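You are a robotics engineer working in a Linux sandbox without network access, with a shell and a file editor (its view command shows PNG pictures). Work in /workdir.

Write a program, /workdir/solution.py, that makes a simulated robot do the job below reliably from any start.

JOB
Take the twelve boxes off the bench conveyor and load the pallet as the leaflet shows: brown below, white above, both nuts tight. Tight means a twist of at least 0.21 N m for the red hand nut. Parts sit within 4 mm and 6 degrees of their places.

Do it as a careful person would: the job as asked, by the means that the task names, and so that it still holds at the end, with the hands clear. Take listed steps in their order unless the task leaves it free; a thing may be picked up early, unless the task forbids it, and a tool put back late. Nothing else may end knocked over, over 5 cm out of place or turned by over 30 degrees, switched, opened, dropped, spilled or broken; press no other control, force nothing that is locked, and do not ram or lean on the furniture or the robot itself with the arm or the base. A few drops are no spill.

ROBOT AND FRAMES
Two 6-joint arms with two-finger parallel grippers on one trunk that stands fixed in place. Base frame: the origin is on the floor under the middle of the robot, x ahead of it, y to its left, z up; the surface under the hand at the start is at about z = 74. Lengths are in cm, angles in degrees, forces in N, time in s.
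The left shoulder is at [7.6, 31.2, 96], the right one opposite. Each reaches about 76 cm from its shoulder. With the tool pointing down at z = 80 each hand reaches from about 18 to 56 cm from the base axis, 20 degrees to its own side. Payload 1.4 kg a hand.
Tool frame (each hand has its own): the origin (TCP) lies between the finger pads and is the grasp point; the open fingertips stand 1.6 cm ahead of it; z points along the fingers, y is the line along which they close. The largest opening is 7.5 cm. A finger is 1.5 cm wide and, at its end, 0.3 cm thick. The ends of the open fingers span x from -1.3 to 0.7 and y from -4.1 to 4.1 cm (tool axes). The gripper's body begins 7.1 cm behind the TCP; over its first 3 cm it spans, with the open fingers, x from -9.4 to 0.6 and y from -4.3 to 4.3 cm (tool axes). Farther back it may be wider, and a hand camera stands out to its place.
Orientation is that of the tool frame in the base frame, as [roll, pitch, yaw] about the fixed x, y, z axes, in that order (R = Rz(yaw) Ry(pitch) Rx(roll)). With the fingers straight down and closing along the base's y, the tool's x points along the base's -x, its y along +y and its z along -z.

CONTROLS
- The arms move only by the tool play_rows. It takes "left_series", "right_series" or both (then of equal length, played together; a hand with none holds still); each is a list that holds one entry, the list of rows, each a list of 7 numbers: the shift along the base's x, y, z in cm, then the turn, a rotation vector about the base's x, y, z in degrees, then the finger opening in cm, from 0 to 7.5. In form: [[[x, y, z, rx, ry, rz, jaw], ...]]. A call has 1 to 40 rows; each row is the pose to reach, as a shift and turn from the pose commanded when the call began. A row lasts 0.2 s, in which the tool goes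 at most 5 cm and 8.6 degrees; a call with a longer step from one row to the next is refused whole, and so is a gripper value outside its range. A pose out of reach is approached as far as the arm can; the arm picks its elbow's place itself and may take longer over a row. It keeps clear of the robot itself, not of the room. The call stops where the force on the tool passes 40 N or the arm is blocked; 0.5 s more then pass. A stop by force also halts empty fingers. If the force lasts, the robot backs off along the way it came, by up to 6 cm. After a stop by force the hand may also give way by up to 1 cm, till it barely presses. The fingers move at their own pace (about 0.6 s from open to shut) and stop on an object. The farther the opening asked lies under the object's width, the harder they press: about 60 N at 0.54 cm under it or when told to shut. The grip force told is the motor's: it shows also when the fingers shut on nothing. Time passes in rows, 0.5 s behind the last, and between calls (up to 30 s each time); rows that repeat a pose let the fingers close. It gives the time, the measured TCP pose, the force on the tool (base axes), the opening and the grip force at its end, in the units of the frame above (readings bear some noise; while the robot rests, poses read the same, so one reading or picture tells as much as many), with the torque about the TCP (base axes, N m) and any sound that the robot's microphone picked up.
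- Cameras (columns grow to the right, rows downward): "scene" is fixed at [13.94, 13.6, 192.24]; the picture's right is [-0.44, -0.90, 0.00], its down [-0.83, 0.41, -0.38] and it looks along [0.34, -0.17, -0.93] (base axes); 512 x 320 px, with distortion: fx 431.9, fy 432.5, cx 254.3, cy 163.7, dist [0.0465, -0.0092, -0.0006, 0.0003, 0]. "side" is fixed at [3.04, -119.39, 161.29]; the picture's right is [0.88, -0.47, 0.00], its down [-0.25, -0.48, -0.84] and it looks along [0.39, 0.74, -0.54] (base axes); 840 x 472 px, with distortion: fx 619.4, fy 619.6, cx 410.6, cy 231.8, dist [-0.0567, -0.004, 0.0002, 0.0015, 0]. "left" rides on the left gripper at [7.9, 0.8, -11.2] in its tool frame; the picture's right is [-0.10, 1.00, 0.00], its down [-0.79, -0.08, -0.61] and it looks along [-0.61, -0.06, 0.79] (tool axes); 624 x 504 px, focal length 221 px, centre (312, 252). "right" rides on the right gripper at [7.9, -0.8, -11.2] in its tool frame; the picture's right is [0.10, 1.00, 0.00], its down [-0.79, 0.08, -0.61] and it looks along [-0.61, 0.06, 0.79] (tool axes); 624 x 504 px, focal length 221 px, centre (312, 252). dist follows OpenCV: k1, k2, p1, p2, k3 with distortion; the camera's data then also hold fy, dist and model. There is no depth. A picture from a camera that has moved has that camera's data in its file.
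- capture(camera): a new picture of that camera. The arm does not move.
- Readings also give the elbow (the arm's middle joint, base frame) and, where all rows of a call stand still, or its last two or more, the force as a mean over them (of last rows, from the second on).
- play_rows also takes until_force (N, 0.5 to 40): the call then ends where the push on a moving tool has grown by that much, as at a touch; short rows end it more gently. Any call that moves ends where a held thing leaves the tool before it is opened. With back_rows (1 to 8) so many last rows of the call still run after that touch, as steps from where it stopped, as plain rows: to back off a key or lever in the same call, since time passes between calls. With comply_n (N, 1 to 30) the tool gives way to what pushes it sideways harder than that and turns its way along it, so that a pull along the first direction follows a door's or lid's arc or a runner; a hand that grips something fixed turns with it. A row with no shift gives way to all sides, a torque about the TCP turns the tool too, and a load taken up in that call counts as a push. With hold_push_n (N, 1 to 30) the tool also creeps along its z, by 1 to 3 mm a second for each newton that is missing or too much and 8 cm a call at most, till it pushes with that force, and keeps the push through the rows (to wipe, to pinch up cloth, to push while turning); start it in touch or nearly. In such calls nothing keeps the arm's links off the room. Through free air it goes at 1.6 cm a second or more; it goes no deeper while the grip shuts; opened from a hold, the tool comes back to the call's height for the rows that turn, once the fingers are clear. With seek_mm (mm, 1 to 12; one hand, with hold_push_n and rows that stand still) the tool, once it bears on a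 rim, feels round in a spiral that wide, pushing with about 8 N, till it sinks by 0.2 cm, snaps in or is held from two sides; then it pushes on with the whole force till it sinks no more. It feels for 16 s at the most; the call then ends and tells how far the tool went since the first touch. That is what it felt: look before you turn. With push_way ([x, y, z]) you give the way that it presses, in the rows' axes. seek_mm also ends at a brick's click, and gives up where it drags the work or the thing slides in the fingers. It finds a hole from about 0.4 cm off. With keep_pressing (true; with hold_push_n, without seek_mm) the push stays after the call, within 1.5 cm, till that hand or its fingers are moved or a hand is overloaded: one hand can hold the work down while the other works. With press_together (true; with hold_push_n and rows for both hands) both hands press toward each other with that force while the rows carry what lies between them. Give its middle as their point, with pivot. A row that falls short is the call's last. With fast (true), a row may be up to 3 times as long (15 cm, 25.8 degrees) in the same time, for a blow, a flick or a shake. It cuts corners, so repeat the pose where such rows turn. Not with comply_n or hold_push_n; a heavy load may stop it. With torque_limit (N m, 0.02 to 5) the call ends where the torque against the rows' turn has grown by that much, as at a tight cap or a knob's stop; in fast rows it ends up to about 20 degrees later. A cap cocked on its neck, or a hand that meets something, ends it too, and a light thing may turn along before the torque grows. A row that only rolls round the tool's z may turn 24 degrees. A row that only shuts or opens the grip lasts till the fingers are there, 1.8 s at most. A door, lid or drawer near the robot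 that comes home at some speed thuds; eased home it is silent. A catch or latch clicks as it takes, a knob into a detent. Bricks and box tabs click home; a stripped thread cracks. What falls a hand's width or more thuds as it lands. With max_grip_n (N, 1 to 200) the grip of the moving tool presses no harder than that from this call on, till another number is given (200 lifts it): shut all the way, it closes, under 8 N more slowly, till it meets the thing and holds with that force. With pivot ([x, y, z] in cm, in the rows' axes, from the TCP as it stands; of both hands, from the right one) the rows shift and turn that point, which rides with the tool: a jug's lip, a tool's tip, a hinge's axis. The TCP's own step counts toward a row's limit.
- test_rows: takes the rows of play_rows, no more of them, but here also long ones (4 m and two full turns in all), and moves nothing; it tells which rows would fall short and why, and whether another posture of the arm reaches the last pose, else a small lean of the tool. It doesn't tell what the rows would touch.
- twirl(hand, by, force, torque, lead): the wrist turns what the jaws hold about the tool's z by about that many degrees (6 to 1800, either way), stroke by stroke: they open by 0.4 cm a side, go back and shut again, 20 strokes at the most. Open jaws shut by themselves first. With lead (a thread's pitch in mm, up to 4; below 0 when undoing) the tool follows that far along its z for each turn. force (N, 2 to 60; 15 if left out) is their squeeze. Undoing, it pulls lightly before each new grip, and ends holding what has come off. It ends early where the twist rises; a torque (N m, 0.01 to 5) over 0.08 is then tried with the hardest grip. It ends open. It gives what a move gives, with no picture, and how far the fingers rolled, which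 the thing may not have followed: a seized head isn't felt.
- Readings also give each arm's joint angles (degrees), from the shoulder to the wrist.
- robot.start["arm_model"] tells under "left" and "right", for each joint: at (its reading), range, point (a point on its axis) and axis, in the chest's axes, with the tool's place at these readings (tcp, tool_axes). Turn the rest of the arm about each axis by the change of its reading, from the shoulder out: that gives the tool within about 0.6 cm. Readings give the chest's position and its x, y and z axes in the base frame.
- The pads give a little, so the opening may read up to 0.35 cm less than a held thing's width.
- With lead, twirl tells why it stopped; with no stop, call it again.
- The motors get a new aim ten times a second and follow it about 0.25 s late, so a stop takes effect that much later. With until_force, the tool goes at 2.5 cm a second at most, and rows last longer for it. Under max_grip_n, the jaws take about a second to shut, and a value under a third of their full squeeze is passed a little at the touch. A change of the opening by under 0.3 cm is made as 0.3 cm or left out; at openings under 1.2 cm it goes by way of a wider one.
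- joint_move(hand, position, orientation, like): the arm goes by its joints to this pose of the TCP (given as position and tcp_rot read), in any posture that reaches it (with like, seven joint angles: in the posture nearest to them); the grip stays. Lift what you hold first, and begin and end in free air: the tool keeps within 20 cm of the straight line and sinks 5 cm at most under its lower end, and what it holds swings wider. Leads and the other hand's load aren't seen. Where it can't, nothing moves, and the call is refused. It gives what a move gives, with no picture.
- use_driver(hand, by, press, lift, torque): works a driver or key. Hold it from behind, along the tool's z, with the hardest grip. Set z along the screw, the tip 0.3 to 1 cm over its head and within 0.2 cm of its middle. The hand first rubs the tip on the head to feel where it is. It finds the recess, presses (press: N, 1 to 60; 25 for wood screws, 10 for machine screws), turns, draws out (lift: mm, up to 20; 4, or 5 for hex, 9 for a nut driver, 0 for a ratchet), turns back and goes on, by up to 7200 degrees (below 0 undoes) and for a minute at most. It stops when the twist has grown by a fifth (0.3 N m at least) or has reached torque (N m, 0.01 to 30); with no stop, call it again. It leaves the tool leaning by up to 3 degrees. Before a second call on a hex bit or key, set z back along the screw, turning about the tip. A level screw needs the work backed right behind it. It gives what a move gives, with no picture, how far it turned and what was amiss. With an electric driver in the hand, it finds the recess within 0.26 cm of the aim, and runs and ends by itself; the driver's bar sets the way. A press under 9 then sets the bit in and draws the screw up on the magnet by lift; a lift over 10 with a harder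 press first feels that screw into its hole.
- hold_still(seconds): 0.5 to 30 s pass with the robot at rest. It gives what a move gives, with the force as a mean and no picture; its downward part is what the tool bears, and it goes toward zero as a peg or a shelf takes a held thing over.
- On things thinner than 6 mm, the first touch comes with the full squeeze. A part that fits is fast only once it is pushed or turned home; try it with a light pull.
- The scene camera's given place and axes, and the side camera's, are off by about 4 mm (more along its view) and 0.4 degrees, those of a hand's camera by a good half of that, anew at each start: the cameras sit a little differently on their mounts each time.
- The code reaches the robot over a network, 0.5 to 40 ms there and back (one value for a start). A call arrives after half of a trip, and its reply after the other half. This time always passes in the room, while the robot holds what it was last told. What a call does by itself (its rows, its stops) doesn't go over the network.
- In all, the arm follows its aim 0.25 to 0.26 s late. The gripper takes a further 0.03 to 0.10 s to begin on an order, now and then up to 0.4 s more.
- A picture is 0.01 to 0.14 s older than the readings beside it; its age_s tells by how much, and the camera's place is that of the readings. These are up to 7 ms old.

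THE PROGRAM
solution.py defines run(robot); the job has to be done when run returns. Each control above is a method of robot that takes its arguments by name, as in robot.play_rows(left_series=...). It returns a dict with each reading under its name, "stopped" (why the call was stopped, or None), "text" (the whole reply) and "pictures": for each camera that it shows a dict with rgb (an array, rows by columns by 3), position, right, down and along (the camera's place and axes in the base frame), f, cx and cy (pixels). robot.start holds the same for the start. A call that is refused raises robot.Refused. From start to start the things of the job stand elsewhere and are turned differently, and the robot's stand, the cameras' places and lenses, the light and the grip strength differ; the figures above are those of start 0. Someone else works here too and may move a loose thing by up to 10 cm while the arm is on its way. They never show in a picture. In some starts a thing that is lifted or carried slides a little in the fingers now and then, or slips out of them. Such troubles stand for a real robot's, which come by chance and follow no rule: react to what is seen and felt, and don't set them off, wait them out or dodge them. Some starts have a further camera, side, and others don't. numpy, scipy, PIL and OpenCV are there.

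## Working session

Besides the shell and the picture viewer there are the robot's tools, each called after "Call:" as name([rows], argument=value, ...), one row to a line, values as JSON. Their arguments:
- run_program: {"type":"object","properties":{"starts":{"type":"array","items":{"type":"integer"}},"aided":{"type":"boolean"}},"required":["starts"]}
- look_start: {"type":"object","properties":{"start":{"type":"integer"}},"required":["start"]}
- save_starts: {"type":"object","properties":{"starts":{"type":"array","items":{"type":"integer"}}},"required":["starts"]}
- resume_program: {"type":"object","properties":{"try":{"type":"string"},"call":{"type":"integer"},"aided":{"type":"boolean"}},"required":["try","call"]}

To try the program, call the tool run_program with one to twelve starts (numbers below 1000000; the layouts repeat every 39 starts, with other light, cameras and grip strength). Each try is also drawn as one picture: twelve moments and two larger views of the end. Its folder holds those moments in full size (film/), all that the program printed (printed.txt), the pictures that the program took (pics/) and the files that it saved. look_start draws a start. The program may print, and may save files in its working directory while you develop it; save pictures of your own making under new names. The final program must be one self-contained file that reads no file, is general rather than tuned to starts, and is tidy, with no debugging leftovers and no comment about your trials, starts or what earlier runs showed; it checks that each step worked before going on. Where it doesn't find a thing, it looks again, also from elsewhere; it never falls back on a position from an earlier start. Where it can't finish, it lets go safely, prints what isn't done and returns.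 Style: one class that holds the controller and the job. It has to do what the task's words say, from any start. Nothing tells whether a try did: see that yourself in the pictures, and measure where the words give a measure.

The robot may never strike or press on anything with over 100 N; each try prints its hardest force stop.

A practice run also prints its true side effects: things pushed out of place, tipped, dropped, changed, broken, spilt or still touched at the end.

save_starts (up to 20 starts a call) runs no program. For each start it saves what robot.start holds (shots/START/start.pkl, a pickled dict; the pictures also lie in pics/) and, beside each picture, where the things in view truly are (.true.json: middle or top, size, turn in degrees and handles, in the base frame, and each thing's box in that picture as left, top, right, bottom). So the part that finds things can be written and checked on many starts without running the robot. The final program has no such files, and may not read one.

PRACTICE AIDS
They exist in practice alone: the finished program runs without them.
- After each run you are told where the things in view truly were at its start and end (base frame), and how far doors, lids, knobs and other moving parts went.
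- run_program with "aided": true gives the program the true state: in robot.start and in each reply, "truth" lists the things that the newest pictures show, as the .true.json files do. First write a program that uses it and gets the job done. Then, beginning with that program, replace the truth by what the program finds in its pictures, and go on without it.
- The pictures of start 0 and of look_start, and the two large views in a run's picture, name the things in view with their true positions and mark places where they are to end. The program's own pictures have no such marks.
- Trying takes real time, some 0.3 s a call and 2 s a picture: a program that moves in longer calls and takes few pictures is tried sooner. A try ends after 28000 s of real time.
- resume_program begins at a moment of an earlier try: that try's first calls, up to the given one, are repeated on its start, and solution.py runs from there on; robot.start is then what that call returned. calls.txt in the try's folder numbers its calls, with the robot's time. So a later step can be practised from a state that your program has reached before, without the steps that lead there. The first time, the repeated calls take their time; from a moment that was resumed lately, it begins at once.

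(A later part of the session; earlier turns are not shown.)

```bash
cd /workdir; mkdir -p w; python3 -c "
from PIL import Image
im=Image.open('shots/0/pics/000_scene.png'); im.resize((1536,960),Image.LANCZOS).save('w/a.png')
im=Image.open('shots/0/pics/000_side.png').crop((220,100,720,460)); im.resize((1500,1080),Image.LANCZOS).save('w/b.png')
im=Image.open('shots/0/pics/000_right.png'); im.resize((1248,1008),Image.LANCZOS).save('w/c.png')
"
python3 -c "
import json,pickle
for s in range(39):
    T={}
    for c in ['scene','side','right','left']:
        try: d=json.load(open(f'shots/{s}/pics/000_{c}.true.json'))
        except: continue
        for x in d['things']: T[(x['name'],tuple(x['centre']))]=x
    st=pickle.load(open(f'shots/{s}/start.pkl','rb'))
    print('==',s,list(st['pictures']),st['pictures']['scene']['position'],st['pictures']['scene']['rgb'].shape,st['pictures']['scene']['f'],st['left_position'],st['right_position'],st['chest position'])
    bx=[x for x in T.values() if 'box' in x['name']]
    print('  boxes',len(bx),''.join(x['name'][0] for x in bx),[x['centre'] for x in (bx[0],bx[5],bx[6],bx[-1])],bx[0]['size'])
    for x in T.values():
        if 'box' not in x['name']: print('  ',{k:v for k,v in x.items() if k not in('box','tilt')})
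"
```

```text
== 0 ['scene', 'right', 'left', 'side'] [ 13.94  13.6  192.24] (320, 512, 3) 431.9 [24.43, 48.44, 100.19] [32.25, -8.56, 96.67] [0.02, 0.01, 96.0]
  boxes 12 bwwbwbwbbwbw [[38.3, 27.6, 81.7], [69.1, 28.9, 81.7], [38.5, 15.7, 81.7], [69.3, 16.2, 81.7]] [10.0, 3.6, 5.4]
   {'name': 'transit pallet', 'centre': [58.9, -7.2, 81.8], 'size': [28.4, 16.4, 15.6], 'yaw': -77.0, 'foot_top_z': [74.0, 89.5]}
   {'name': 'layer plate', 'centre': [41.2, -44.4, 75.8], 'size': [23.4, 16.0, 3.6], 'yaw': -93.0, 'foot_top_z': [74.0, 77.6]}
   {'name': 'corner post', 'centre': [39.0, 2.3, 80.2], 'size': [1.6, 1.6, 11.3], 'yaw': -90.0, 'foot_top_z': [74.5, 85.8]}
   {'name': 'corner post', 'centre': [39.0, -2.9, 80.2], 'size': [1.6, 1.6, 11.3], 'yaw': -90.0, 'foot_top_z': [74.5, 85.8]}
== 1 ['scene', 'right', 'left', 'side'] [  9.98  -5.94 199.27] (320, 512, 3) 418.5 [29.11, 41.29, 96.36] [36.11, -30.87, 96.66] [-0.0, 0.0, 96.02]
  boxes 12 bwwbwbwbbwbw [[27.3, 12.9, 81.7], [59.0, 12.9, 81.7], [28.2, 1.0, 81.7], [59.3, 1.2, 81.7]] [10.0, 3.6, 5.4]
   {'name': 'transit pallet', 'centre': [48.5, -24.5, 81.8], 'size': [28.4, 16.4, 15.6], 'yaw': -90.0, 'foot_top_z': [74.0, 89.5]}
   {'name': 'layer plate', 'centre': [31.8, -58.6, 75.8], 'size': [23.4, 16.0, 3.6], 'yaw': -88.0, 'foot_top_z': [74.0, 77.6]}
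   {'name': 'corner post', 'centre': [29.0, -12.7, 80.2], 'size': [1.6, 1.6, 11.3], 'yaw': -90.0, 'foot_top_z': [74.5, 85.8]}
   {'name': 'corner post', 'centre': [29.0, -17.9, 80.2], 'size': [1.6, 1.6, 11.3], 'yaw': -90.0, 'foot_top_z': [74.5, 85.8]}
== 2 ['scene', 'right', 'left', 'side'] [ 22.71 -36.83 195.95] (320, 512, 3) 379.9 [26.45, 46.15, 96.58] [30.43, -13.59, 96.64] [0.01, 0.0, 95.99]
  boxes 12 bwwbwbwbbwbw [[37.3, 22.9, 81.7], [69.3, 22.8, 81.7], [37.9, 10.6, 81.7], [69.6, 10.5, 81.7]] [10.0, 3.6, 5.4]
   {'name': 'transit pallet', 'centre': [59.5, -15.4, 81.8], 'size': [28.4, 16.4, 15.6], 'yaw': -91.0, 'foot_top_z': [74.0, 89.5]}
   {'name': 'layer plate', 'centre': [41.4, -46.3, 75.8], 'size': [23.4, 16.0, 3.6], 'yaw': -92.0, 'foot_top_z': [74.0, 77.6]}
   {'name': 'corner post', 'centre': [39.0, -2.7, 80.2], 'size': [1.6, 1.6, 11.3], 'yaw': -90.0, 'foot_top_z': [74.5, 85.8]}
   {'name': 'corner post', 'centre': [39.0, -7.9, 80.2], 'size': [1.6, 1.6, 11.3], 'yaw': -90.0, 'foot_top_z': [74.5, 85.8]}
== 3 ['scene', 'right', 'left', 'side'] [ 69.17   9.22 187.04] (320, 512, 3) 337.6 [34.14, 19.75, 96.8] [31.61, -10.54, 96.78] [-0.02, -0.01, 96.0]
  boxes 12 bwwbwbwbbwbw [[37.3, 27.9, 81.7], [69.9, 28.2, 81.7], [37.4, 15.6, 81.7], [69.3, 16.3, 81.7]] [10.0, 3.6, 5.4]
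   {'name': 'transit pallet', 'centre': [56.0, -7.8, 81.8], 'size': [28.4, 16.4, 15.6], 'yaw': 112.0, 'foot_top_z': [74.0, 89.5]}
   {'name': 'layer plate', 'centre': [43.4, -42.9, 75.8], 'size': [23.4, 16.0, 3.6], 'yaw': -92.0, 'foot_top_z': [74.0, 77.6]}
   {'name': 'corner post', 'centre': [39.0, 2.3, 80.2], 'size': [1.6, 1.6, 11.3], 'yaw': -90.0, 'foot_top_z': [74.5, 85.8]}
   {'name': 'corner post', 'centre': [39.0, -2.9, 80.2], 'size': [1.6, 1.6, 11.3], 'yaw': -90.0, 'foot_top_z': [74.5, 85.8]}
== 4 ['scene', 'right', 'left', 'side'] [  6.63  10.64 193.34] (320, 512, 3) 431.9 [27.75, 43.76, 96.45] [30.68, -29.98, 96.52] [0.01, -0.01, 96.0]
  boxes 12 bwwbwbwbbwbw [[23.1, 23.7, 81.7], [54.3, 22.8, 81.7], [22.6, 11.7, 81.7], [53.4, 11.2, 81.7]] [10.0, 3.6, 5.4]
   {'name': 'transit pallet', 'centre': [45.4, -15.4, 81.8], 'size': [28.4, 16.4, 15.6], 'yaw': -85.0, 'foot_top_z': [74.0, 89.5]}
   {'name': 'layer plate', 'centre': [28.0, -50.1, 75.8], 'size': [23.4, 16.0, 3.6], 'yaw': -87.0, 'foot_top_z': [74.0, 77.6]}
   {'name': 'corner post', 'centre': [24.0, -2.7, 80.2], 'size': [1.6, 1.6, 11.3], 'yaw': -90.0, 'foot_top_z': [74.5, 85.8]}
   {'name': 'corner post', 'centre': [24.0, -7.9, 80.2], 'size': [1.6, 1.6, 11.3], 'yaw': -90.0, 'foot_top_z': [74.5, 85.8]}
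== 5 ['scene', 'right', 'left', 'side'] [  4.49  23.38 191.86] (320, 512, 3) 387.0 [27.52, 45.19, 101.75] [30.66, -12.85, 96.69] [0.0, -0.0, 95.99]
  boxes 12 bwwbwbwbbwbw [[27.7, 23.6, 81.7], [59.9, 22.9, 81.7], [27.3, 11.0, 81.7], [58.7, 11.1, 81.7]] [10.0, 3.6, 5.4]
   {'name': 'transit pallet', 'centre': [47.8, -13.4, 81.8], 'size': [28.4, 16.4, 15.6], 'yaw': -81.0, 'foot_top_z': [74.0, 89.5]}
   {'name': 'layer plate', 'centre': [31.8, -46.7, 75.8], 'size': [23.4, 16.0, 3.6], 'yaw': -84.0, 'foot_top_z': [74.0, 77.6]}
   {'name': 'corner post', 'centre': [29.0, -2.7, 80.2], 'size': [1.6, 1.6, 11.3], 'yaw': -90.0, 'foot_top_z': [74.5, 85.8]}
   {'name': 'corner post', 'centre': [29.0, -7.9, 80.2], 'size': [1.6, 1.6, 11.3], 'yaw': -90.0, 'foot_top_z': [74.5, 85.8]}
== 6 ['scene', 'right', 'left', 'side'] [  7.34 -23.45 189.61] (320, 512, 3) 386.9 [27.77, 18.17, 100.62] [30.73, -30.2, 100.52] [-0.0, -0.01, 96.03]
  boxes 12 bwwbwbwbbwbw [[22.3, 32.9, 81.7], [54.3, 32.8, 81.7], [22.5, 20.8, 81.7], [54.3, 21.2, 81.7]] [10.0, 3.6, 5.4]
   {'name': 'transit pallet', 'centre': [46.3, -6.1, 81.8], 'size': [28.4, 16.4, 15.6], 'yaw': -90.0, 'foot_top_z': [74.0, 89.5]}
   {'name': 'layer plate', 'centre': [27.4, -40.2, 75.8], 'size': [23.4, 16.0, 3.6], 'yaw': -91.0, 'foot_top_z': [74.0, 77.6]}
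   {'name': 'corner post', 'centre': [24.0, 7.3, 80.2], 'size': [1.6, 1.6, 11.3], 'yaw': -90.0, 'foot_top_z': [74.5, 85.8]}
   {'name': 'corner post', 'centre': [24.0, 2.1, 80.2], 'size': [1.6, 1.6, 11.3], 'yaw': -90.0, 'foot_top_z': [74.5, 85.8]}
== 7 ['scene', 'right', 'left', 'side'] [ 57.47 -11.03 199.76] (320, 512, 3) 353.9 [26.95, 45.14, 96.34] [30.55, -13.39, 96.67] [0.01, -0.0, 96.01]
  boxes 12 bwwbwbwbbwbw [[37.3, 22.9, 81.7], [68.3, 23.3, 81.7], [37.9, 11.3, 81.7], [69.1, 11.7, 81.7]] [10.0, 3.6, 5.4]
   {'name': 'transit pallet', 'centre': [58.2, -15.0, 81.8], 'size': [28.4, 16.4, 15.6], 'yaw': -102.0, 'foot_top_z': [74.0, 89.5]}
   {'name': 'layer plate', 'centre': [42.3, -47.2, 75.8], 'size': [23.4, 16.0, 3.6], 'yaw': -89.0, 'foot_top_z': [74.0, 77.6]}
   {'name': 'corner post', 'centre': [39.0, -2.7, 80.2], 'size': [1.6, 1.6, 11.3], 'yaw': -90.0, 'foot_top_z': [74.5, 85.8]}
   {'name': 'corner post', 'centre': [39.0, -7.9, 80.2], 'size': [1.6, 1.6, 11.3], 'yaw': -90.0, 'foot_top_z': [74.5, 85.8]}
== 8 ['scene', 'right', 'left', 'side'] [ -6.37 -29.23 193.2 ] (320, 512, 3) 400.6 [24.47, 48.15, 96.72] [30.76, -30.02, 96.82] [0.0, 0.02, 95.99]
  boxes 12 bwwbwbwbbwbw [[26.9, 28.9, 81.7], [59.3, 27.8, 81.7], [27.3, 16.0, 81.7], [60.6, 15.8, 81.7]] [10.0, 3.6, 5.4]
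   {'name': 'transit pallet', 'centre': [49.8, -12.2, 81.8], 'size': [28.4, 16.4, 15.6], 'yaw': -74.0, 'foot_top_z': [74.0, 89.5]}
   {'name': 'layer plate', 'centre': [32.4, -42.7, 75.8], 'size': [23.4, 16.0, 3.6], 'yaw': -91.0, 'foot_top_z': [74.0, 77.6]}
   {'name': 'corner post', 'centre': [29.0, 2.3, 80.2], 'size': [1.6, 1.6, 11.3], 'yaw': -90.0, 'foot_top_z': [74.5, 85.8]}
   {'name': 'corner post', 'centre': [29.0, -2.9, 80.2], 'size': [1.6, 1.6, 11.3], 'yaw': -90.0, 'foot_top_z': [74.5, 85.8]}
== 9 ['scene', 'right', 'left', 'side'] [  4.35  -8.7  196.79] (320, 512, 3) 403.1 [28.34, 43.5, 99.08] [34.35, -19.52, 96.66] [0.0, -0.01, 95.98]
  boxes 12 bwwbwbwbbwbw [[27.3, 17.9, 81.7], [58.5, 18.2, 81.7], [27.3, 6.0, 81.7], [59.7, 6.3, 81.7]] [10.0, 3.6, 5.4]
   {'name': 'transit pallet', 'centre': [45.0, -18.4, 81.8], 'size': [28.4, 16.4, 15.6], 'yaw': -78.0, 'foot_top_z': [74.0, 89.5]}
   {'name': 'layer plate', 'centre': [32.4, -54.3, 75.8], 'size': [23.4, 16.0, 3.6], 'yaw': -93.0, 'foot_top_z': [74.0, 77.6]}
   {'name': 'corner post', 'centre': [29.0, -7.7, 80.2], 'size': [1.6, 1.6, 11.3], 'yaw': -90.0, 'foot_top_z': [74.5, 85.8]}
   {'name': 'corner post', 'centre': [29.0, -12.9, 80.2], 'size': [1.6, 1.6, 11.3], 'yaw': -90.0, 'foot_top_z': [74.5, 85.8]}
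== 10 ['scene', 'right', 'left', 'side'] [-12.49  17.29 223.96] (320, 512, 3) 431.9 [27.28, 44.59, 99.01] [35.12, -18.03, 96.66] [-0.01, 0.0, 95.99]
  boxes 12 bwwbwbwbbwbw [[33.0, 22.4, 81.7], [65.7, 23.0, 81.7], [31.7, 8.9, 81.9], [65.6, 10.1, 81.7]] [10.0, 3.6, 5.4]
   {'name': 'transit pallet', 'centre': [53.6, -15.4, 81.8], 'size': [28.4, 16.4, 15.6], 'yaw': -85.0, 'foot_top_z': [74.0, 89.5]}
   {'name': 'layer plate', 'centre': [36.8, -45.9, 75.8], 'size': [23.4, 16.0, 3.6], 'yaw': -93.0, 'foot_top_z': [74.0, 77.6]}
   {'name': 'corner post', 'centre': [34.0, -2.7, 80.2], 'size': [1.6, 1.6, 11.3], 'yaw': -90.0, 'foot_top_z': [74.5, 85.8]}
   {'name': 'corner post', 'centre': [34.0, -7.9, 80.2], 'size': [1.6, 1.6, 11.3], 'yaw': -90.0, 'foot_top_z': [74.5, 85.8]}
== 11 ['scene', 'right', 'left', 'side'] [ 16.88  21.61 193.14] (320, 512, 3) 388.0 [23.6, 49.15, 96.53] [26.73, -6.12, 96.68] [-0.0, -0.02, 95.99]
  boxes 12 bwwbwbwbbwbw [[32.3, 32.9, 81.7], [64.8, 33.1, 81.7], [32.3, 20.1, 81.7], [65.3, 20.5, 81.7]] [10.0, 3.6, 5.4]
   {'name': 'transit pallet', 'centre': [56.7, -4.6, 81.8], 'size': [28.4, 16.4, 15.6], 'yaw': -88.0, 'foot_top_z': [74.0, 89.5]}
   {'name': 'layer plate', 'centre': [35.3, -34.3, 75.8], 'size': [23.4, 16.0, 3.6], 'yaw': -88.0, 'foot_top_z': [74.0, 77.6]}
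   {'name': 'corner post', 'centre': [34.0, 7.3, 80.2], 'size': [1.6, 1.6, 11.3], 'yaw': -90.0, 'foot_top_z': [74.5, 85.8]}
   {'name': 'corner post', 'centre': [34.0, 2.1, 80.2], 'size': [1.6, 1.6, 11.3], 'yaw': -90.0, 'foot_top_z': [74.5, 85.8]}
== 12 ['scene', 'right', 'left', 'side'] [ 14.93  21.07 192.91] (320, 512, 3) 385.5 [25.06, 47.93, 96.63] [30.47, -12.91, 96.71] [0.02, 0.02, 96.0]
  boxes 12 bwwbwbwbbwbw [[32.0, 28.1, 81.7], [64.3, 27.8, 81.7], [32.3, 16.0, 81.7], [64.6, 15.4, 81.7]] [10.0, 3.6, 5.4]
   {'name': 'transit pallet', 'centre': [54.1, -8.1, 81.8], 'size': [28.4, 16.4, 15.6], 'yaw': -85.0, 'foot_top_z': [74.0, 89.5]}
   {'name': 'layer plate', 'centre': [36.4, -43.6, 75.8], 'size': [23.4, 16.0, 3.6], 'yaw': -86.0, 'foot_top_z': [74.0, 77.6]}
   {'name': 'corner post', 'centre': [34.0, 2.3, 80.2], 'size': [1.6, 1.6, 11.3], 'yaw': -90.0, 'foot_top_z': [74.5, 85.8]}
   {'name': 'corner post', 'centre': [34.0, -2.9, 80.2], 'size': [1.6, 1.6, 11.3], 'yaw': -90.0, 'foot_top_z': [74.5, 85.8]}
== 13 ['scene', 'right', 'left', 'side'] [ 17.17  22.01 190.52] (320, 512, 3) 369.9 [27.35, 44.99, 96.48] [28.93, -16.74, 103.08] [0.02, -0.01, 95.99]
  boxes 12 bwwbwbwbbwbw [[37.3, 22.9, 81.7], [69.3, 22.8, 81.7], [36.9, 10.7, 81.7], [68.1, 10.5, 81.7]] [10.0, 3.6, 5.4]
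   {'name': 'transit pallet', 'centre': [59.6, -13.7, 81.8], 'size': [28.4, 16.4, 15.6], 'yaw': -99.0, 'foot_top_z': [74.0, 89.5]}
   {'name': 'layer plate', 'centre': [41.5, -49.1, 75.8], 'size': [23.4, 16.0, 3.6], 'yaw': -77.0, 'foot_top_z': [74.0, 77.6]}
   {'name': 'corner post', 'centre': [39.0, -2.7, 80.2], 'size': [1.6, 1.6, 11.3], 'yaw': -90.0, 'foot_top_z': [74.5, 85.8]}
   {'name': 'corner post', 'centre': [39.0, -7.9, 80.2], 'size': [1.6, 1.6, 11.3], 'yaw': -90.0, 'foot_top_z': [74.5, 85.8]}
== 14 ['scene', 'right', 'left', 'side'] [5.934e+01 1.100e-01 2.260e+02] (320, 512, 3) 414.3 [34.46, 19.64, 96.67] [25.88, -8.74, 100.5] [0.01, -0.01, 95.99]
  boxes 12 bwwbwbwbbwbw [[38.0, 28.0, 81.7], [69.1, 28.1, 81.7], [37.7, 16.3, 81.7], [68.9, 15.6, 81.7]] [10.0, 3.6, 5.4]
   {'name': 'transit pallet', 'centre': [56.7, -9.7, 81.8], 'size': [28.4, 16.4, 15.6], 'yaw': -91.0, 'foot_top_z': [74.0, 89.5]}
   {'name': 'layer plate', 'centre': [42.5, -39.8, 75.8], 'size': [23.4, 16.0, 3.6], 'yaw': -89.0, 'foot_top_z': [74.0, 77.6]}
   {'name': 'corner post', 'centre': [39.0, 2.3, 80.2], 'size': [1.6, 1.6, 11.3], 'yaw': -90.0, 'foot_top_z': [74.5, 85.8]}
   {'name': 'corner post', 'centre': [39.0, -2.9, 80.2], 'size': [1.6, 1.6, 11.3], 'yaw': -90.0, 'foot_top_z': [74.5, 85.8]}
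== 15 ['scene', 'right', 'left', 'side'] [  4.27  16.65 190.99] (320, 512, 3) 431.9 [22.91, 49.96, 96.52] [26.77, -5.78, 96.66] [-0.01, -0.01, 96.0]
  boxes 12 bwwbwbwbbwbw [[32.3, 32.9, 81.7], [64.3, 32.8, 81.7], [32.3, 21.0, 81.7], [64.3, 21.2, 81.7]] [10.0, 3.6, 5.4]
   {'name': 'transit pallet', 'centre': [53.5, -4.5, 81.8], 'size': [28.4, 16.4, 15.6], 'yaw': -90.0, 'foot_top_z': [74.0, 89.5]}
   {'name': 'layer plate', 'centre': [36.6, -34.8, 75.8], 'size': [23.4, 16.0, 3.6], 'yaw': -96.0, 'foot_top_z': [74.0, 77.6]}
   {'name': 'corner post', 'centre': [34.0, 7.3, 80.2], 'size': [1.6, 1.6, 11.3], 'yaw': -90.0, 'foot_top_z': [74.5, 85.8]}
   {'name': 'corner post', 'centre': [34.0, 2.1, 80.2], 'size': [1.6, 1.6, 11.3], 'yaw': -90.0, 'foot_top_z': [74.5, 85.8]}
== 16 ['scene', 'right', 'left', 'side'] [  4.01 -11.13 231.62] (320, 512, 3) 431.9 [28.53, 43.02, 96.75] [32.29, -22.71, 100.85] [0.01, -0.01, 96.02]
  boxes 12 bwwbwbwbbwbw [[32.3, 18.0, 81.7], [64.3, 17.8, 81.7], [32.3, 6.0, 81.7], [64.3, 6.2, 81.7]] [10.0, 3.6, 5.4]
   {'name': 'transit pallet', 'centre': [56.4, -20.2, 81.8], 'size': [28.4, 16.4, 15.6], 'yaw': -84.0, 'foot_top_z': [74.0, 89.5]}
   {'name': 'layer plate', 'centre': [36.7, -48.3, 75.8], 'size': [23.4, 16.0, 3.6], 'yaw': -88.0, 'foot_top_z': [74.0, 77.6]}
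   {'name': 'corner post', 'centre': [34.0, -7.7, 80.2], 'size': [1.6, 1.6, 11.3], 'yaw': -90.0, 'foot_top_z': [74.5, 85.8]}
   {'name': 'corner post', 'centre': [34.0, -12.9, 80.2], 'size': [1.6, 1.6, 11.3], 'yaw': -90.0, 'foot_top_z': [74.5, 85.8]}
== 17 ['scene', 'right', 'left', 'side'] [ 10.18  25.8  190.68] (320, 512, 3) 374.4 [24.86, 48.04, 99.97] [32.16, -9.38, 96.64] [-0.01, 0.01, 95.98]
  boxes 12 bwwbwbwbbwbw [[32.4, 28.8, 81.7], [64.7, 28.7, 81.7], [32.4, 15.7, 81.7], [65.1, 16.3, 81.7]] [10.0, 3.6, 5.4]
   {'name': 'transit pallet', 'centre': [54.8, -9.0, 81.8], 'size': [28.4, 16.4, 15.6], 'yaw': -92.0, 'foot_top_z': [74.0, 89.5]}
   {'name': 'layer plate', 'centre': [35.7, -44.8, 75.8], 'size': [23.4, 16.0, 3.6], 'yaw': -96.0, 'foot_top_z': [74.0, 77.6]}
   {'name': 'corner post', 'centre': [34.0, 2.3, 80.2], 'size': [1.6, 1.6, 11.3], 'yaw': -90.0, 'foot_top_z': [74.5, 85.8]}
   {'name': 'corner post', 'centre': [34.0, -2.9, 80.2], 'size': [1.6, 1.6, 11.3], 'yaw': -90.0, 'foot_top_z': [74.5, 85.8]}
== 18 ['scene', 'right', 'left', 'side'] [ 10.04  -1.33 197.28] (320, 512, 3) 427.0 [28.55, 42.57, 96.52] [27.52, -18.9, 102.16] [-0.02, 0.0, 96.01]
  boxes 12 bwwbwbwbbwbw [[27.3, 17.7, 81.7], [59.3, 17.8, 81.7], [27.4, 5.3, 81.7], [59.3, 6.2, 81.7]] [10.0, 3.6, 5.4]
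   {'name': 'transit pallet', 'centre': [53.2, -18.8, 81.8], 'size': [28.4, 16.4, 15.6], 'yaw': -90.0, 'foot_top_z': [74.0, 89.5]}
   {'name': 'layer plate', 'centre': [31.6, -49.6, 75.8], 'size': [23.4, 16.0, 3.6], 'yaw': -94.0, 'foot_top_z': [74.0, 77.6]}
   {'name': 'corner post', 'centre': [29.0, -7.7, 80.2], 'size': [1.6, 1.6, 11.3], 'yaw': -90.0, 'foot_top_z': [74.5, 85.8]}
   {'name': 'corner post', 'centre': [29.0, -12.9, 80.2], 'size': [1.6, 1.6, 11.3], 'yaw': -90.0, 'foot_top_z': [74.5, 85.8]}
== 19 ['scene', 'right', 'left', 'side'] [ 14.06  21.34 192.55] (320, 512, 3) 396.1 [27.82, 43.78, 96.5] [34.76, -18.94, 96.63] [0.02, -0.0, 96.01]
  boxes 12 bwwbwbwbbwbw [[37.3, 17.9, 81.7], [69.3, 17.8, 81.7], [37.3, 6.0, 81.7], [69.8, 6.0, 81.7]] [10.0, 3.6, 5.4]
< truncated lines 117-119 >
... 'yaw': -90.0, 'foot_top_z': [74.5, 85.8]}
   {'name': 'corner post', 'centre': [39.0, -12.9, 80.2], 'size': [1.6, 1.6, 11.3], 'yaw': -90.0, 'foot_top_z': [74.5, 85.8]}
== 20 ['scene', 'right', 'left', 'side'] [ -5.77 -29.23 183.04] (320, 512, 3) 393.2 [30.01, 14.9, 96.68] [30.73, -30.12, 96.56] [-0.01, 0.01, 95.98]
  boxes 12 bwwbwbwbbwbw [[22.3, 27.9, 81.7], [55.3, 28.5, 81.7], [22.3, 16.0, 81.7], [53.4, 16.5, 81.7]] [10.0, 3.6, 5.4]
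   {'name': 'transit pallet', 'centre': [44.7, -8.3, 81.8], 'size': [28.4, 16.4, 15.6], 'yaw': -93.0, 'foot_top_z': [74.0, 89.5]}
   {'name': 'layer plate', 'centre': [25.5, -41.3, 75.8], 'size': [23.4, 16.0, 3.6], 'yaw': 92.0, 'foot_top_z': [74.0, 77.6]}
   {'name': 'corner post', 'centre': [24.0, 2.3, 80.2], 'size': [1.6, 1.6, 11.3], 'yaw': -90.0, 'foot_top_z': [74.5, 85.8]}
   {'name': 'corner post', 'centre': [24.0, -2.9, 80.2], 'size': [1.6, 1.6, 11.3], 'yaw': -90.0, 'foot_top_z': [74.5, 85.8]}
== 21 ['scene', 'right', 'left', 'side'] [  4.01   6.88 192.7 ] (320, 512, 3) 415.3 [27.79, 44.39, 96.7] [33.44, -21.03, 96.78] [0.01, 0.01, 96.0]
  boxes 12 bwwbwbwbbwbw [[37.3, 17.9, 81.7], [69.9, 18.4, 81.7], [37.1, 5.6, 81.7], [69.7, 6.3, 81.7]] [10.0, 3.6, 5.4]
   {'name': 'transit pallet', 'centre': [52.9, -17.8, 81.8], 'size': [28.4, 16.4, 15.6], 'yaw': 90.0, 'foot_top_z': [74.0, 89.5]}
   {'name': 'layer plate', 'centre': [41.0, -59.3, 75.8], 'size': [23.4, 16.0, 3.6], 'yaw': 92.0, 'foot_top_z': [74.0, 77.6]}
   {'name': 'corner post', 'centre': [39.0, -7.7, 80.2], 'size': [1.6, 1.6, 11.3], 'yaw': -90.0, 'foot_top_z': [74.5, 85.8]}
   {'name': 'corner post', 'centre': [39.0, -12.9, 80.2], 'size': [1.6, 1.6, 11.3], 'yaw': -90.0, 'foot_top_z': [74.5, 85.8]}
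== 22 ['scene', 'right', 'left', 'side'] [  8.92 -25.01 195.32] (320, 512, 3) 411.7 [24.32, 48.41, 96.57] [30.67, -29.8, 96.6] [-0.01, 0.01, 96.01]
  boxes 12 bwwbwbwbbwbw [[27.3, 27.9, 81.7], [59.3, 27.8, 81.7], [27.3, 16.0, 81.7], [59.3, 16.2, 81.7]] [10.0, 3.6, 5.4]
   {'name': 'transit pallet', 'centre': [50.3, -10.2, 81.8], 'size': [28.4, 16.4, 15.6], 'yaw': -86.0, 'foot_top_z': [74.0, 89.5]}
   {'name': 'layer plate', 'centre': [32.9, -43.0, 75.8], 'size': [23.4, 16.0, 3.6], 'yaw': -87.0, 'foot_top_z': [74.0, 77.6]}
   {'name': 'corner post', 'centre': [29.0, 2.3, 80.2], 'size': [1.6, 1.6, 11.3], 'yaw': -90.0, 'foot_top_z': [74.5, 85.8]}
   {'name': 'corner post', 'centre': [29.0, -2.9, 80.2], 'size': [1.6, 1.6, 11.3], 'yaw': -90.0, 'foot_top_z': [74.5, 85.8]}
== 23 ['scene', 'right', 'left', 'side'] [ -3.01  -4.29 193.77] (320, 512, 3) 431.9 [29.61, 40.68, 96.48] [32.16, -29.54, 96.79] [0.01, 0.01, 96.01]
  boxes 12 bwwbwbwbbwbw [[32.7, 13.8, 81.7], [63.7, 13.2, 81.7], [32.4, 1.1, 81.7], [64.1, 0.5, 81.7]] [10.0, 3.6, 5.4]
   {'name': 'transit pallet', 'centre': [53.3, -23.0, 81.8], 'size': [28.4, 16.4, 15.6], 'yaw': -77.0, 'foot_top_z': [74.0, 89.5]}
   {'name': 'layer plate', 'centre': [37.1, -56.2, 75.8], 'size': [23.4, 16.0, 3.6], 'yaw': -87.0, 'foot_top_z': [74.0, 77.6]}
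   {'name': 'corner post', 'centre': [34.0, -12.7, 80.2], 'size': [1.6, 1.6, 11.3], 'yaw': -90.0, 'foot_top_z': [74.5, 85.8]}
   {'name': 'corner post', 'centre': [34.0, -17.9, 80.2], 'size': [1.6, 1.6, 11.3], 'yaw': -90.0, 'foot_top_z': [74.5, 85.8]}
== 24 ['scene', 'right', 'left', 'side'] [-5.5900e+00  1.6000e-01  2.2882e+02] (320, 512, 3) 431.9 [28.2, 42.7, 96.33] [35.66, -23.39, 96.68] [0.01, -0.02, 96.01]
  boxes 12 bwwbwbwbbwbw [[27.0, 17.7, 81.7], [59.5, 18.4, 81.7], [27.3, 6.0, 81.7], [59.7, 5.4, 81.7]] [10.0, 3.6, 5.4]
   {'name': 'transit pallet', 'centre': [50.6, -17.0, 81.8], 'size': [28.4, 16.4, 15.6], 'yaw': -101.0, 'foot_top_z': [74.0, 89.5]}
   {'name': 'layer plate', 'centre': [32.0, -52.5, 75.8], 'size': [23.4, 16.0, 3.6], 'yaw': -95.0, 'foot_top_z': [74.0, 77.6]}
   {'name': 'corner post', 'centre': [29.0, -7.7, 80.2], 'size': [1.6, 1.6, 11.3], 'yaw': -90.0, 'foot_top_z': [74.5, 85.8]}
   {'name': 'corner post', 'centre': [29.0, -12.9, 80.2], 'size': [1.6, 1.6, 11.3], 'yaw': -90.0, 'foot_top_z': [74.5, 85.8]}
== 25 ['scene', 'right', 'left', 'side'] [ 12.19 -45.9  186.58] (320, 512, 3) 337.1 [33.44, 21.02, 96.67] [30.63, -30.21, 96.65] [0.01, -0.01, 96.0]
  boxes 12 bwwbwbwbbwbw [[27.3, 27.9, 81.7], [58.7, 28.7, 81.7], [27.9, 15.7, 81.7], [60.1, 15.5, 81.7]] [10.0, 3.6, 5.4]
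   {'name': 'transit pallet', 'centre': [52.3, -10.4, 81.8], 'size': [28.4, 16.4, 15.6], 'yaw': -91.0, 'foot_top_z': [74.0, 89.5]}
   {'name': 'layer plate', 'centre': [30.9, -42.5, 75.8], 'size': [23.4, 16.0, 3.6], 'yaw': -91.0, 'foot_top_z': [74.0, 77.6]}
   {'name': 'corner post', 'centre': [29.0, 2.3, 80.2], 'size': [1.6, 1.6, 11.3], 'yaw': -90.0, 'foot_top_z': [74.5, 85.8]}
   {'name': 'corner post', 'centre': [29.0, -2.9, 80.2], 'size': [1.6, 1.6, 11.3], 'yaw': -90.0, 'foot_top_z': [74.5, 85.8]}
== 26 ['scene', 'right', 'left', 'side'] [  7.03 -25.14 188.48] (320, 512, 3) 394.5 [23.57, 49.2, 96.68] [28.2, -43.24, 98.78] [0.0, 0.02, 96.02]
  boxes 12 bwwbwbwbbwbw [[38.0, 33.0, 81.7], [69.4, 33.1, 81.7], [37.3, 21.1, 81.7], [69.3, 21.2, 81.7]] [10.0, 3.6, 5.4]
   {'name': 'transit pallet', 'centre': [61.5, -5.9, 81.8], 'size': [28.4, 16.4, 15.6], 'yaw': -89.0, 'foot_top_z': [74.0, 89.5]}
   {'name': 'layer plate', 'centre': [41.6, -42.9, 75.8], 'size': [23.4, 16.0, 3.6], 'yaw': -97.0, 'foot_top_z': [74.0, 77.6]}
   {'name': 'corner post', 'centre': [39.0, 7.3, 80.2], 'size': [1.6, 1.6, 11.3], 'yaw': -90.0, 'foot_top_z': [74.5, 85.8]}
   {'name': 'corner post', 'centre': [39.0, 2.1, 80.2], 'size': [1.6, 1.6, 11.3], 'yaw': -90.0, 'foot_top_z': [74.5, 85.8]}
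== 27 ['scene', 'right', 'left', 'side'] [  7.06 -21.65 191.19] (320, 512, 3) 367.1 [30.66, 13.61, 96.69] [30.75, -29.99, 96.57] [0.01, 0.02, 95.99]
  boxes 12 bwwbwbwbbwbw [[22.1, 28.7, 81.7], [53.7, 29.2, 81.9], [22.7, 16.0, 81.7], [55.1, 16.6, 81.7]] [10.0, 3.6, 5.4]
   {'name': 'transit pallet', 'centre': [44.5, -9.5, 81.8], 'size': [28.4, 16.4, 15.6], 'yaw': -74.0, 'foot_top_z': [74.0, 89.5]}
   {'name': 'layer plate', 'centre': [26.8, -46.3, 75.8], 'size': [23.4, 16.0, 3.6], 'yaw': -88.0, 'foot_top_z': [74.0, 77.6]}
   {'name': 'corner post', 'centre': [24.0, 2.3, 80.2], 'size': [1.6, 1.6, 11.3], 'yaw': -90.0, 'foot_top_z': [74.5, 85.8]}
   {'name': 'corner post', 'centre': [24.0, -2.9, 80.2], 'size': [1.6, 1.6, 11.3], 'yaw': -90.0, 'foot_top_z': [74.5, 85.8]}
== 28 ['scene', 'right', 'left', 'side'] [-14.28   7.11 226.31] (320, 512, 3) 431.9 [28.2, 43.49, 101.81] [29.85, -15.01, 96.67] [-0.01, -0.01, 96.01]
  boxes 12 bwwbwbwbbwbw [[27.2, 18.7, 81.7], [60.0, 18.6, 81.7], [27.3, 6.0, 81.7], [59.0, 6.3, 81.7]] [10.0, 3.6, 5.4]
   {'name': 'transit pallet', 'centre': [47.5, -19.3, 81.8], 'size': [28.4, 16.4, 15.6], 'yaw': -93.0, 'foot_top_z': [74.0, 89.5]}
   {'name': 'layer plate', 'centre': [31.5, -58.7, 75.8], 'size': [23.4, 16.0, 3.6], 'yaw': -84.0, 'foot_top_z': [74.0, 77.6]}
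   {'name': 'corner post', 'centre': [29.0, -7.7, 80.2], 'size': [1.6, 1.6, 11.3], 'yaw': -90.0, 'foot_top_z': [74.5, 85.8]}
   {'name': 'corner post', 'centre': [29.0, -12.9, 80.2], 'size': [1.6, 1.6, 11.3], 'yaw': -90.0, 'foot_top_z': [74.5, 85.8]}
== 29 ['scene', 'right', 'left', 'side'] [ 11.92   3.94 194.85] (320, 512, 3) 430.9 [26.7, 45.33, 96.47] [34.69, -19.43, 96.66] [-0.01, -0.02, 96.0]
  boxes 12 bwwbwbwbbwbw [[32.3, 22.9, 81.7], [64.4, 23.7, 81.7], [32.3, 11.0, 81.7], [64.4, 11.4, 81.7]] [10.0, 3.6, 5.4]
   {'name': 'transit pallet', 'centre': [51.7, -15.6, 81.8], 'size': [28.4, 16.4, 15.6], 'yaw': -91.0, 'foot_top_z': [74.0, 89.5]}
   {'name': 'layer plate', 'centre': [36.8, -44.3, 75.8], 'size': [23.4, 16.0, 3.6], 'yaw': -84.0, 'foot_top_z': [74.0, 77.6]}
   {'name': 'corner post', 'centre': [34.0, -2.7, 80.2], 'size': [1.6, 1.6, 11.3], 'yaw': -90.0, 'foot_top_z': [74.5, 85.8]}
   {'name': 'corner post', 'centre': [34.0, -7.9, 80.2], 'size': [1.6, 1.6, 11.3], 'yaw': -90.0, 'foot_top_z': [74.5, 85.8]}
== 30 ['scene', 'right', 'left', 'side'] [  5.96  11.13 194.2 ] (320, 512, 3) 379.0 [29.69, 40.26, 96.63] [29.42, -26.27, 98.91] [0.01, 0.02, 95.99]
  boxes 12 bwwbwbwbbwbw [[32.3, 12.9, 81.7], [64.3, 12.8, 81.7], [32.5, 1.2, 81.7], [64.8, 1.1, 81.7]] [10.0, 3.6, 5.4]
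   {'name': 'transit pallet', 'centre': [54.1, -24.1, 81.8], 'size': [28.4, 16.4, 15.6], 'yaw': -86.0, 'foot_top_z': [74.0, 89.5]}
   {'name': 'layer plate', 'centre': [37.4, -58.6, 75.8], 'size': [23.4, 16.0, 3.6], 'yaw': -82.0, 'foot_top_z': [74.0, 77.6]}
   {'name': 'corner post', 'centre': [34.0, -12.7, 80.2], 'size': [1.6, 1.6, 11.3], 'yaw': -90.0, 'foot_top_z': [74.5, 85.8]}
   {'name': 'corner post', 'centre': [34.0, -17.9, 80.2], 'size': [1.6, 1.6, 11.3], 'yaw': -90.0, 'foot_top_z': [74.5, 85.8]}
== 31 ['scene', 'right', 'left', 'side'] [ 10.25   9.46 195.  ] (320, 512, 3) 405.7 [28.71, 42.01, 99.31] [32.09, -23.0, 96.79] [-0.01, 0.01, 96.0]
  boxes 12 bwwbwbwbbwbw [[26.8, 18.0, 81.7], [60.0, 18.5, 81.7], [27.3, 6.0, 81.7], [60.3, 6.5, 81.7]] [10.0, 3.6, 5.4]
   {'name': 'transit pallet', 'centre': [50.0, -19.4, 81.8], 'size': [28.4, 16.4, 15.6], 'yaw': -100.0, 'foot_top_z': [74.0, 89.5]}
   {'name': 'layer plate', 'centre': [31.5, -51.1, 75.8], 'size': [23.4, 16.0, 3.6], 'yaw': -87.0, 'foot_top_z': [74.0, 77.6]}
   {'name': 'corner post', 'centre': [29.0, -7.7, 80.2], 'size': [1.6, 1.6, 11.3], 'yaw': -90.0, 'foot_top_z': [74.5, 85.8]}
   {'name': 'corner post', 'centre': [29.0, -12.9, 80.2], 'size': [1.6, 1.6, 11.3], 'yaw': -90.0, 'foot_top_z': [74.5, 85.8]}
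== 32 ['scene', 'right', 'left', 'side'] [ 11.07  -4.66 197.96] (320, 512, 3) 405.1 [27.14, 45.28, 98.71] [30.82, -12.8, 96.68] [0.0, 0.01, 96.0]
  boxes 12 bwwbwbwbbwbw [[27.3, 22.9, 81.7], [59.9, 23.6, 81.7], [28.1, 11.2, 81.7], [60.4, 11.3, 81.7]] [10.0, 3.6, 5.4]
   {'name': 'transit pallet', 'centre': [50.0, -13.6, 81.8], 'size': [28.4, 16.4, 15.6], 'yaw': -81.0, 'foot_top_z': [74.0, 89.5]}
   {'name': 'layer plate', 'centre': [30.8, -49.1, 75.8], 'size': [23.4, 16.0, 3.6], 'yaw': -93.0, 'foot_top_z': [74.0, 77.6]}
   {'name': 'corner post', 'centre': [29.0, -2.7, 80.2], 'size': [1.6, 1.6, 11.3], 'yaw': -90.0, 'foot_top_z': [74.5, 85.8]}
   {'name': 'corner post', 'centre': [29.0, -7.9, 80.2], 'size': [1.6, 1.6, 11.3], 'yaw': -90.0, 'foot_top_z': [74.5, 85.8]}
== 33 ['scene', 'right', 'left', 'side'] [  2.26  10.93 230.  ] (320, 512, 3) 431.9 [28.73, 41.87, 96.39] [34.16, -19.97, 96.69] [-0.02, -0.01, 95.99]
  boxes 12 bwwbwbwbbwbw [[32.3, 12.9, 81.7], [64.3, 12.8, 81.7], [32.3, 1.0, 81.7], [64.3, 1.2, 81.7]] [10.0, 3.6, 5.4]
   {'name': 'transit pallet', 'centre': [56.2, -25.0, 81.8], 'size': [28.4, 16.4, 15.6], 'yaw': -84.0, 'foot_top_z': [74.0, 89.5]}
   {'name': 'layer plate', 'centre': [38.0, -56.5, 75.8], 'size': [23.4, 16.0, 3.6], 'yaw': -90.0, 'foot_top_z': [74.0, 77.6]}
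   {'name': 'corner post', 'centre': [34.0, -12.7, 80.2], 'size': [1.6, 1.6, 11.3], 'yaw': -90.0, 'foot_top_z': [74.5, 85.8]}
   {'name': 'corner post', 'centre': [34.0, -17.9, 80.2], 'size': [1.6, 1.6, 11.3], 'yaw': -90.0, 'foot_top_z': [74.5, 85.8]}
== 34 ['scene', 'right', 'left', 'side'] [ 35.78  11.69 223.82] (320, 512, 3) 403.4 [31.9, 9.65, 96.73] [30.8, -13.22, 98.92] [-0.01, 0.0, 96.01]
  boxes 12 bwwbwbwbbwbw [[32.5, 22.8, 81.7], [64.3, 22.8, 81.7], [32.3, 11.0, 81.7], [64.3, 11.2, 81.7]] [10.0, 3.6, 5.4]
   {'name': 'transit pallet', 'centre': [55.1, -15.1, 81.8], 'size': [28.4, 16.4, 15.6], 'yaw': -97.0, 'foot_top_z': [74.0, 89.5]}
   {'name': 'layer plate', 'centre': [35.1, -45.1, 75.8], 'size': [23.4, 16.0, 3.6], 'yaw': -90.0, 'foot_top_z': [74.0, 77.6]}
   {'name': 'corner post', 'centre': [34.0, -2.7, 80.2], 'size': [1.6, 1.6, 11.3], 'yaw': -90.0, 'foot_top_z': [74.5, 85.8]}
   {'name': 'corner post', 'centre': [34.0, -7.9, 80.2], 'size': [1.6, 1.6, 11.3], 'yaw': -90.0, 'foot_top_z': [74.5, 85.8]}
== 35 ['scene', 'right', 'left', 'side'] [ 51.66 -28.08 191.05] (320, 512, 3) 240.4 [31.51, 11.55, 96.68] [33.18, -21.37, 98.74] [0.01, 0.01, 96.01]
  boxes 12 bwwbwbwbbwbw [[32.9, 18.3, 81.7], [64.3, 17.8, 81.7], [32.4, 6.0, 81.7], [65.4, 6.1, 81.7]] [10.0, 3.6, 5.4]
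   {'name': 'transit pallet', 'centre': [55.0, -19.4, 81.8], 'size': [28.4, 16.4, 15.6], 'yaw': -91.0, 'foot_top_z': [74.0, 89.5]}
   {'name': 'layer plate', 'centre': [36.5, -48.7, 75.8], 'size': [23.4, 16.0, 3.6], 'yaw': -91.0, 'foot_top_z': [74.0, 77.6]}
   {'name': 'corner post', 'centre': [34.0, -7.7, 80.2], 'size': [1.6, 1.6, 11.3], 'yaw': -90.0, 'foot_top_z': [74.5, 85.8]}
   {'name': 'corner post', 'centre': [34.0, -12.9, 80.2], 'size': [1.6, 1.6, 11.3], 'yaw': -90.0, 'foot_top_z': [74.5, 85.8]}
== 36 ['scene', 'right', 'left', 'side'] [ 21.24  -9.38 190.76] (320, 512, 3) 357.2 [26.85, 3.76, 96.76] [26.55, -29.09, 99.82] [0.0, 0.0, 96.0]
  boxes 12 bwwbwbwbbwbw [[22.3, 12.9, 81.7], [54.4, 13.2, 81.7], [23.4, 1.2, 81.7], [54.3, 0.9, 81.7]] [10.0, 3.6, 5.4]
   {'name': 'transit pallet', 'centre': [42.9, -23.5, 81.8], 'size': [28.4, 16.4, 15.6], 'yaw': -81.0, 'foot_top_z': [74.0, 89.5]}
   {'name': 'layer plate', 'centre': [25.3, -52.8, 75.8], 'size': [23.4, 16.0, 3.6], 'yaw': -91.0, 'foot_top_z': [74.0, 77.6]}
   {'name': 'corner post', 'centre': [24.0, -12.7, 80.2], 'size': [1.6, 1.6, 11.3], 'yaw': -90.0, 'foot_top_z': [74.5, 85.8]}
   {'name': 'corner post', 'centre': [24.0, -17.9, 80.2], 'size': [1.6, 1.6, 11.3], 'yaw': -90.0, 'foot_top_z': [74.5, 85.8]}
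== 37 ['scene', 'right', 'left', 'side'] [ 69.53 -19.67 187.53] (320, 512, 3) 334.5 [29.86, 15.23, 101.83] [29.23, -16.11, 102.53] [-0.02, -0.01, 96.01]
  boxes 12 bwwbwbwbbwbw [[32.6, 22.9, 81.7], [64.3, 22.8, 81.7], [32.3, 11.0, 81.7], [64.3, 11.2, 81.7]] [10.0, 3.6, 5.4]
   {'name': 'transit pallet', 'centre': [52.0, -11.3, 81.8], 'size': [28.4, 16.4, 15.6], 'yaw': -87.0, 'foot_top_z': [74.0, 89.5]}
   {'name': 'layer plate', 'centre': [36.0, -46.3, 75.8], 'size': [23.4, 16.0, 3.6], 'yaw': -87.0, 'foot_top_z': [74.0, 77.6]}
   {'name': 'corner post', 'centre': [34.0, -2.7, 80.2], 'size': [1.6, 1.6, 11.3], 'yaw': -90.0, 'foot_top_z': [74.5, 85.8]}
   {'name': 'corner post', 'centre': [34.0, -7.9, 80.2], 'size': [1.6, 1.6, 11.3], 'yaw': -90.0, 'foot_top_z': [74.5, 85.8]}
== 38 ['scene', 'right', 'left', 'side'] [ 13.01  -1.74 196.68] (320, 512, 3) 415.2 [28.22, 43.42, 96.53] [23.67, -49.0, 96.54] [0.0, 0.01, 95.98]
  boxes 12 bwwbwbwbbwbw [[37.3, 17.9, 81.7], [68.6, 17.9, 81.7], [37.3, 6.1, 81.7], [69.1, 5.7, 81.7]] [10.0, 3.6, 5.4]
   {'name': 'transit pallet', 'centre': [58.7, -17.5, 81.8], 'size': [28.4, 16.4, 15.6], 'yaw': -83.0, 'foot_top_z': [74.0, 89.5]}
   {'name': 'layer plate', 'centre': [42.4, -58.0, 75.8], 'size': [23.4, 16.0, 3.6], 'yaw': 86.0, 'foot_top_z': [74.0, 77.6]}
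   {'name': 'corner post', 'centre': [39.0, -7.7, 80.2], 'size': [1.6, 1.6, 11.3], 'yaw': -90.0, 'foot_top_z': [74.5, 85.8]}
   {'name': 'corner post', 'centre': [39.0, -12.9, 80.2], 'size': [1.6, 1.6, 11.3], 'yaw': -90.0, 'foot_top_z': [74.5, 85.8]}
```

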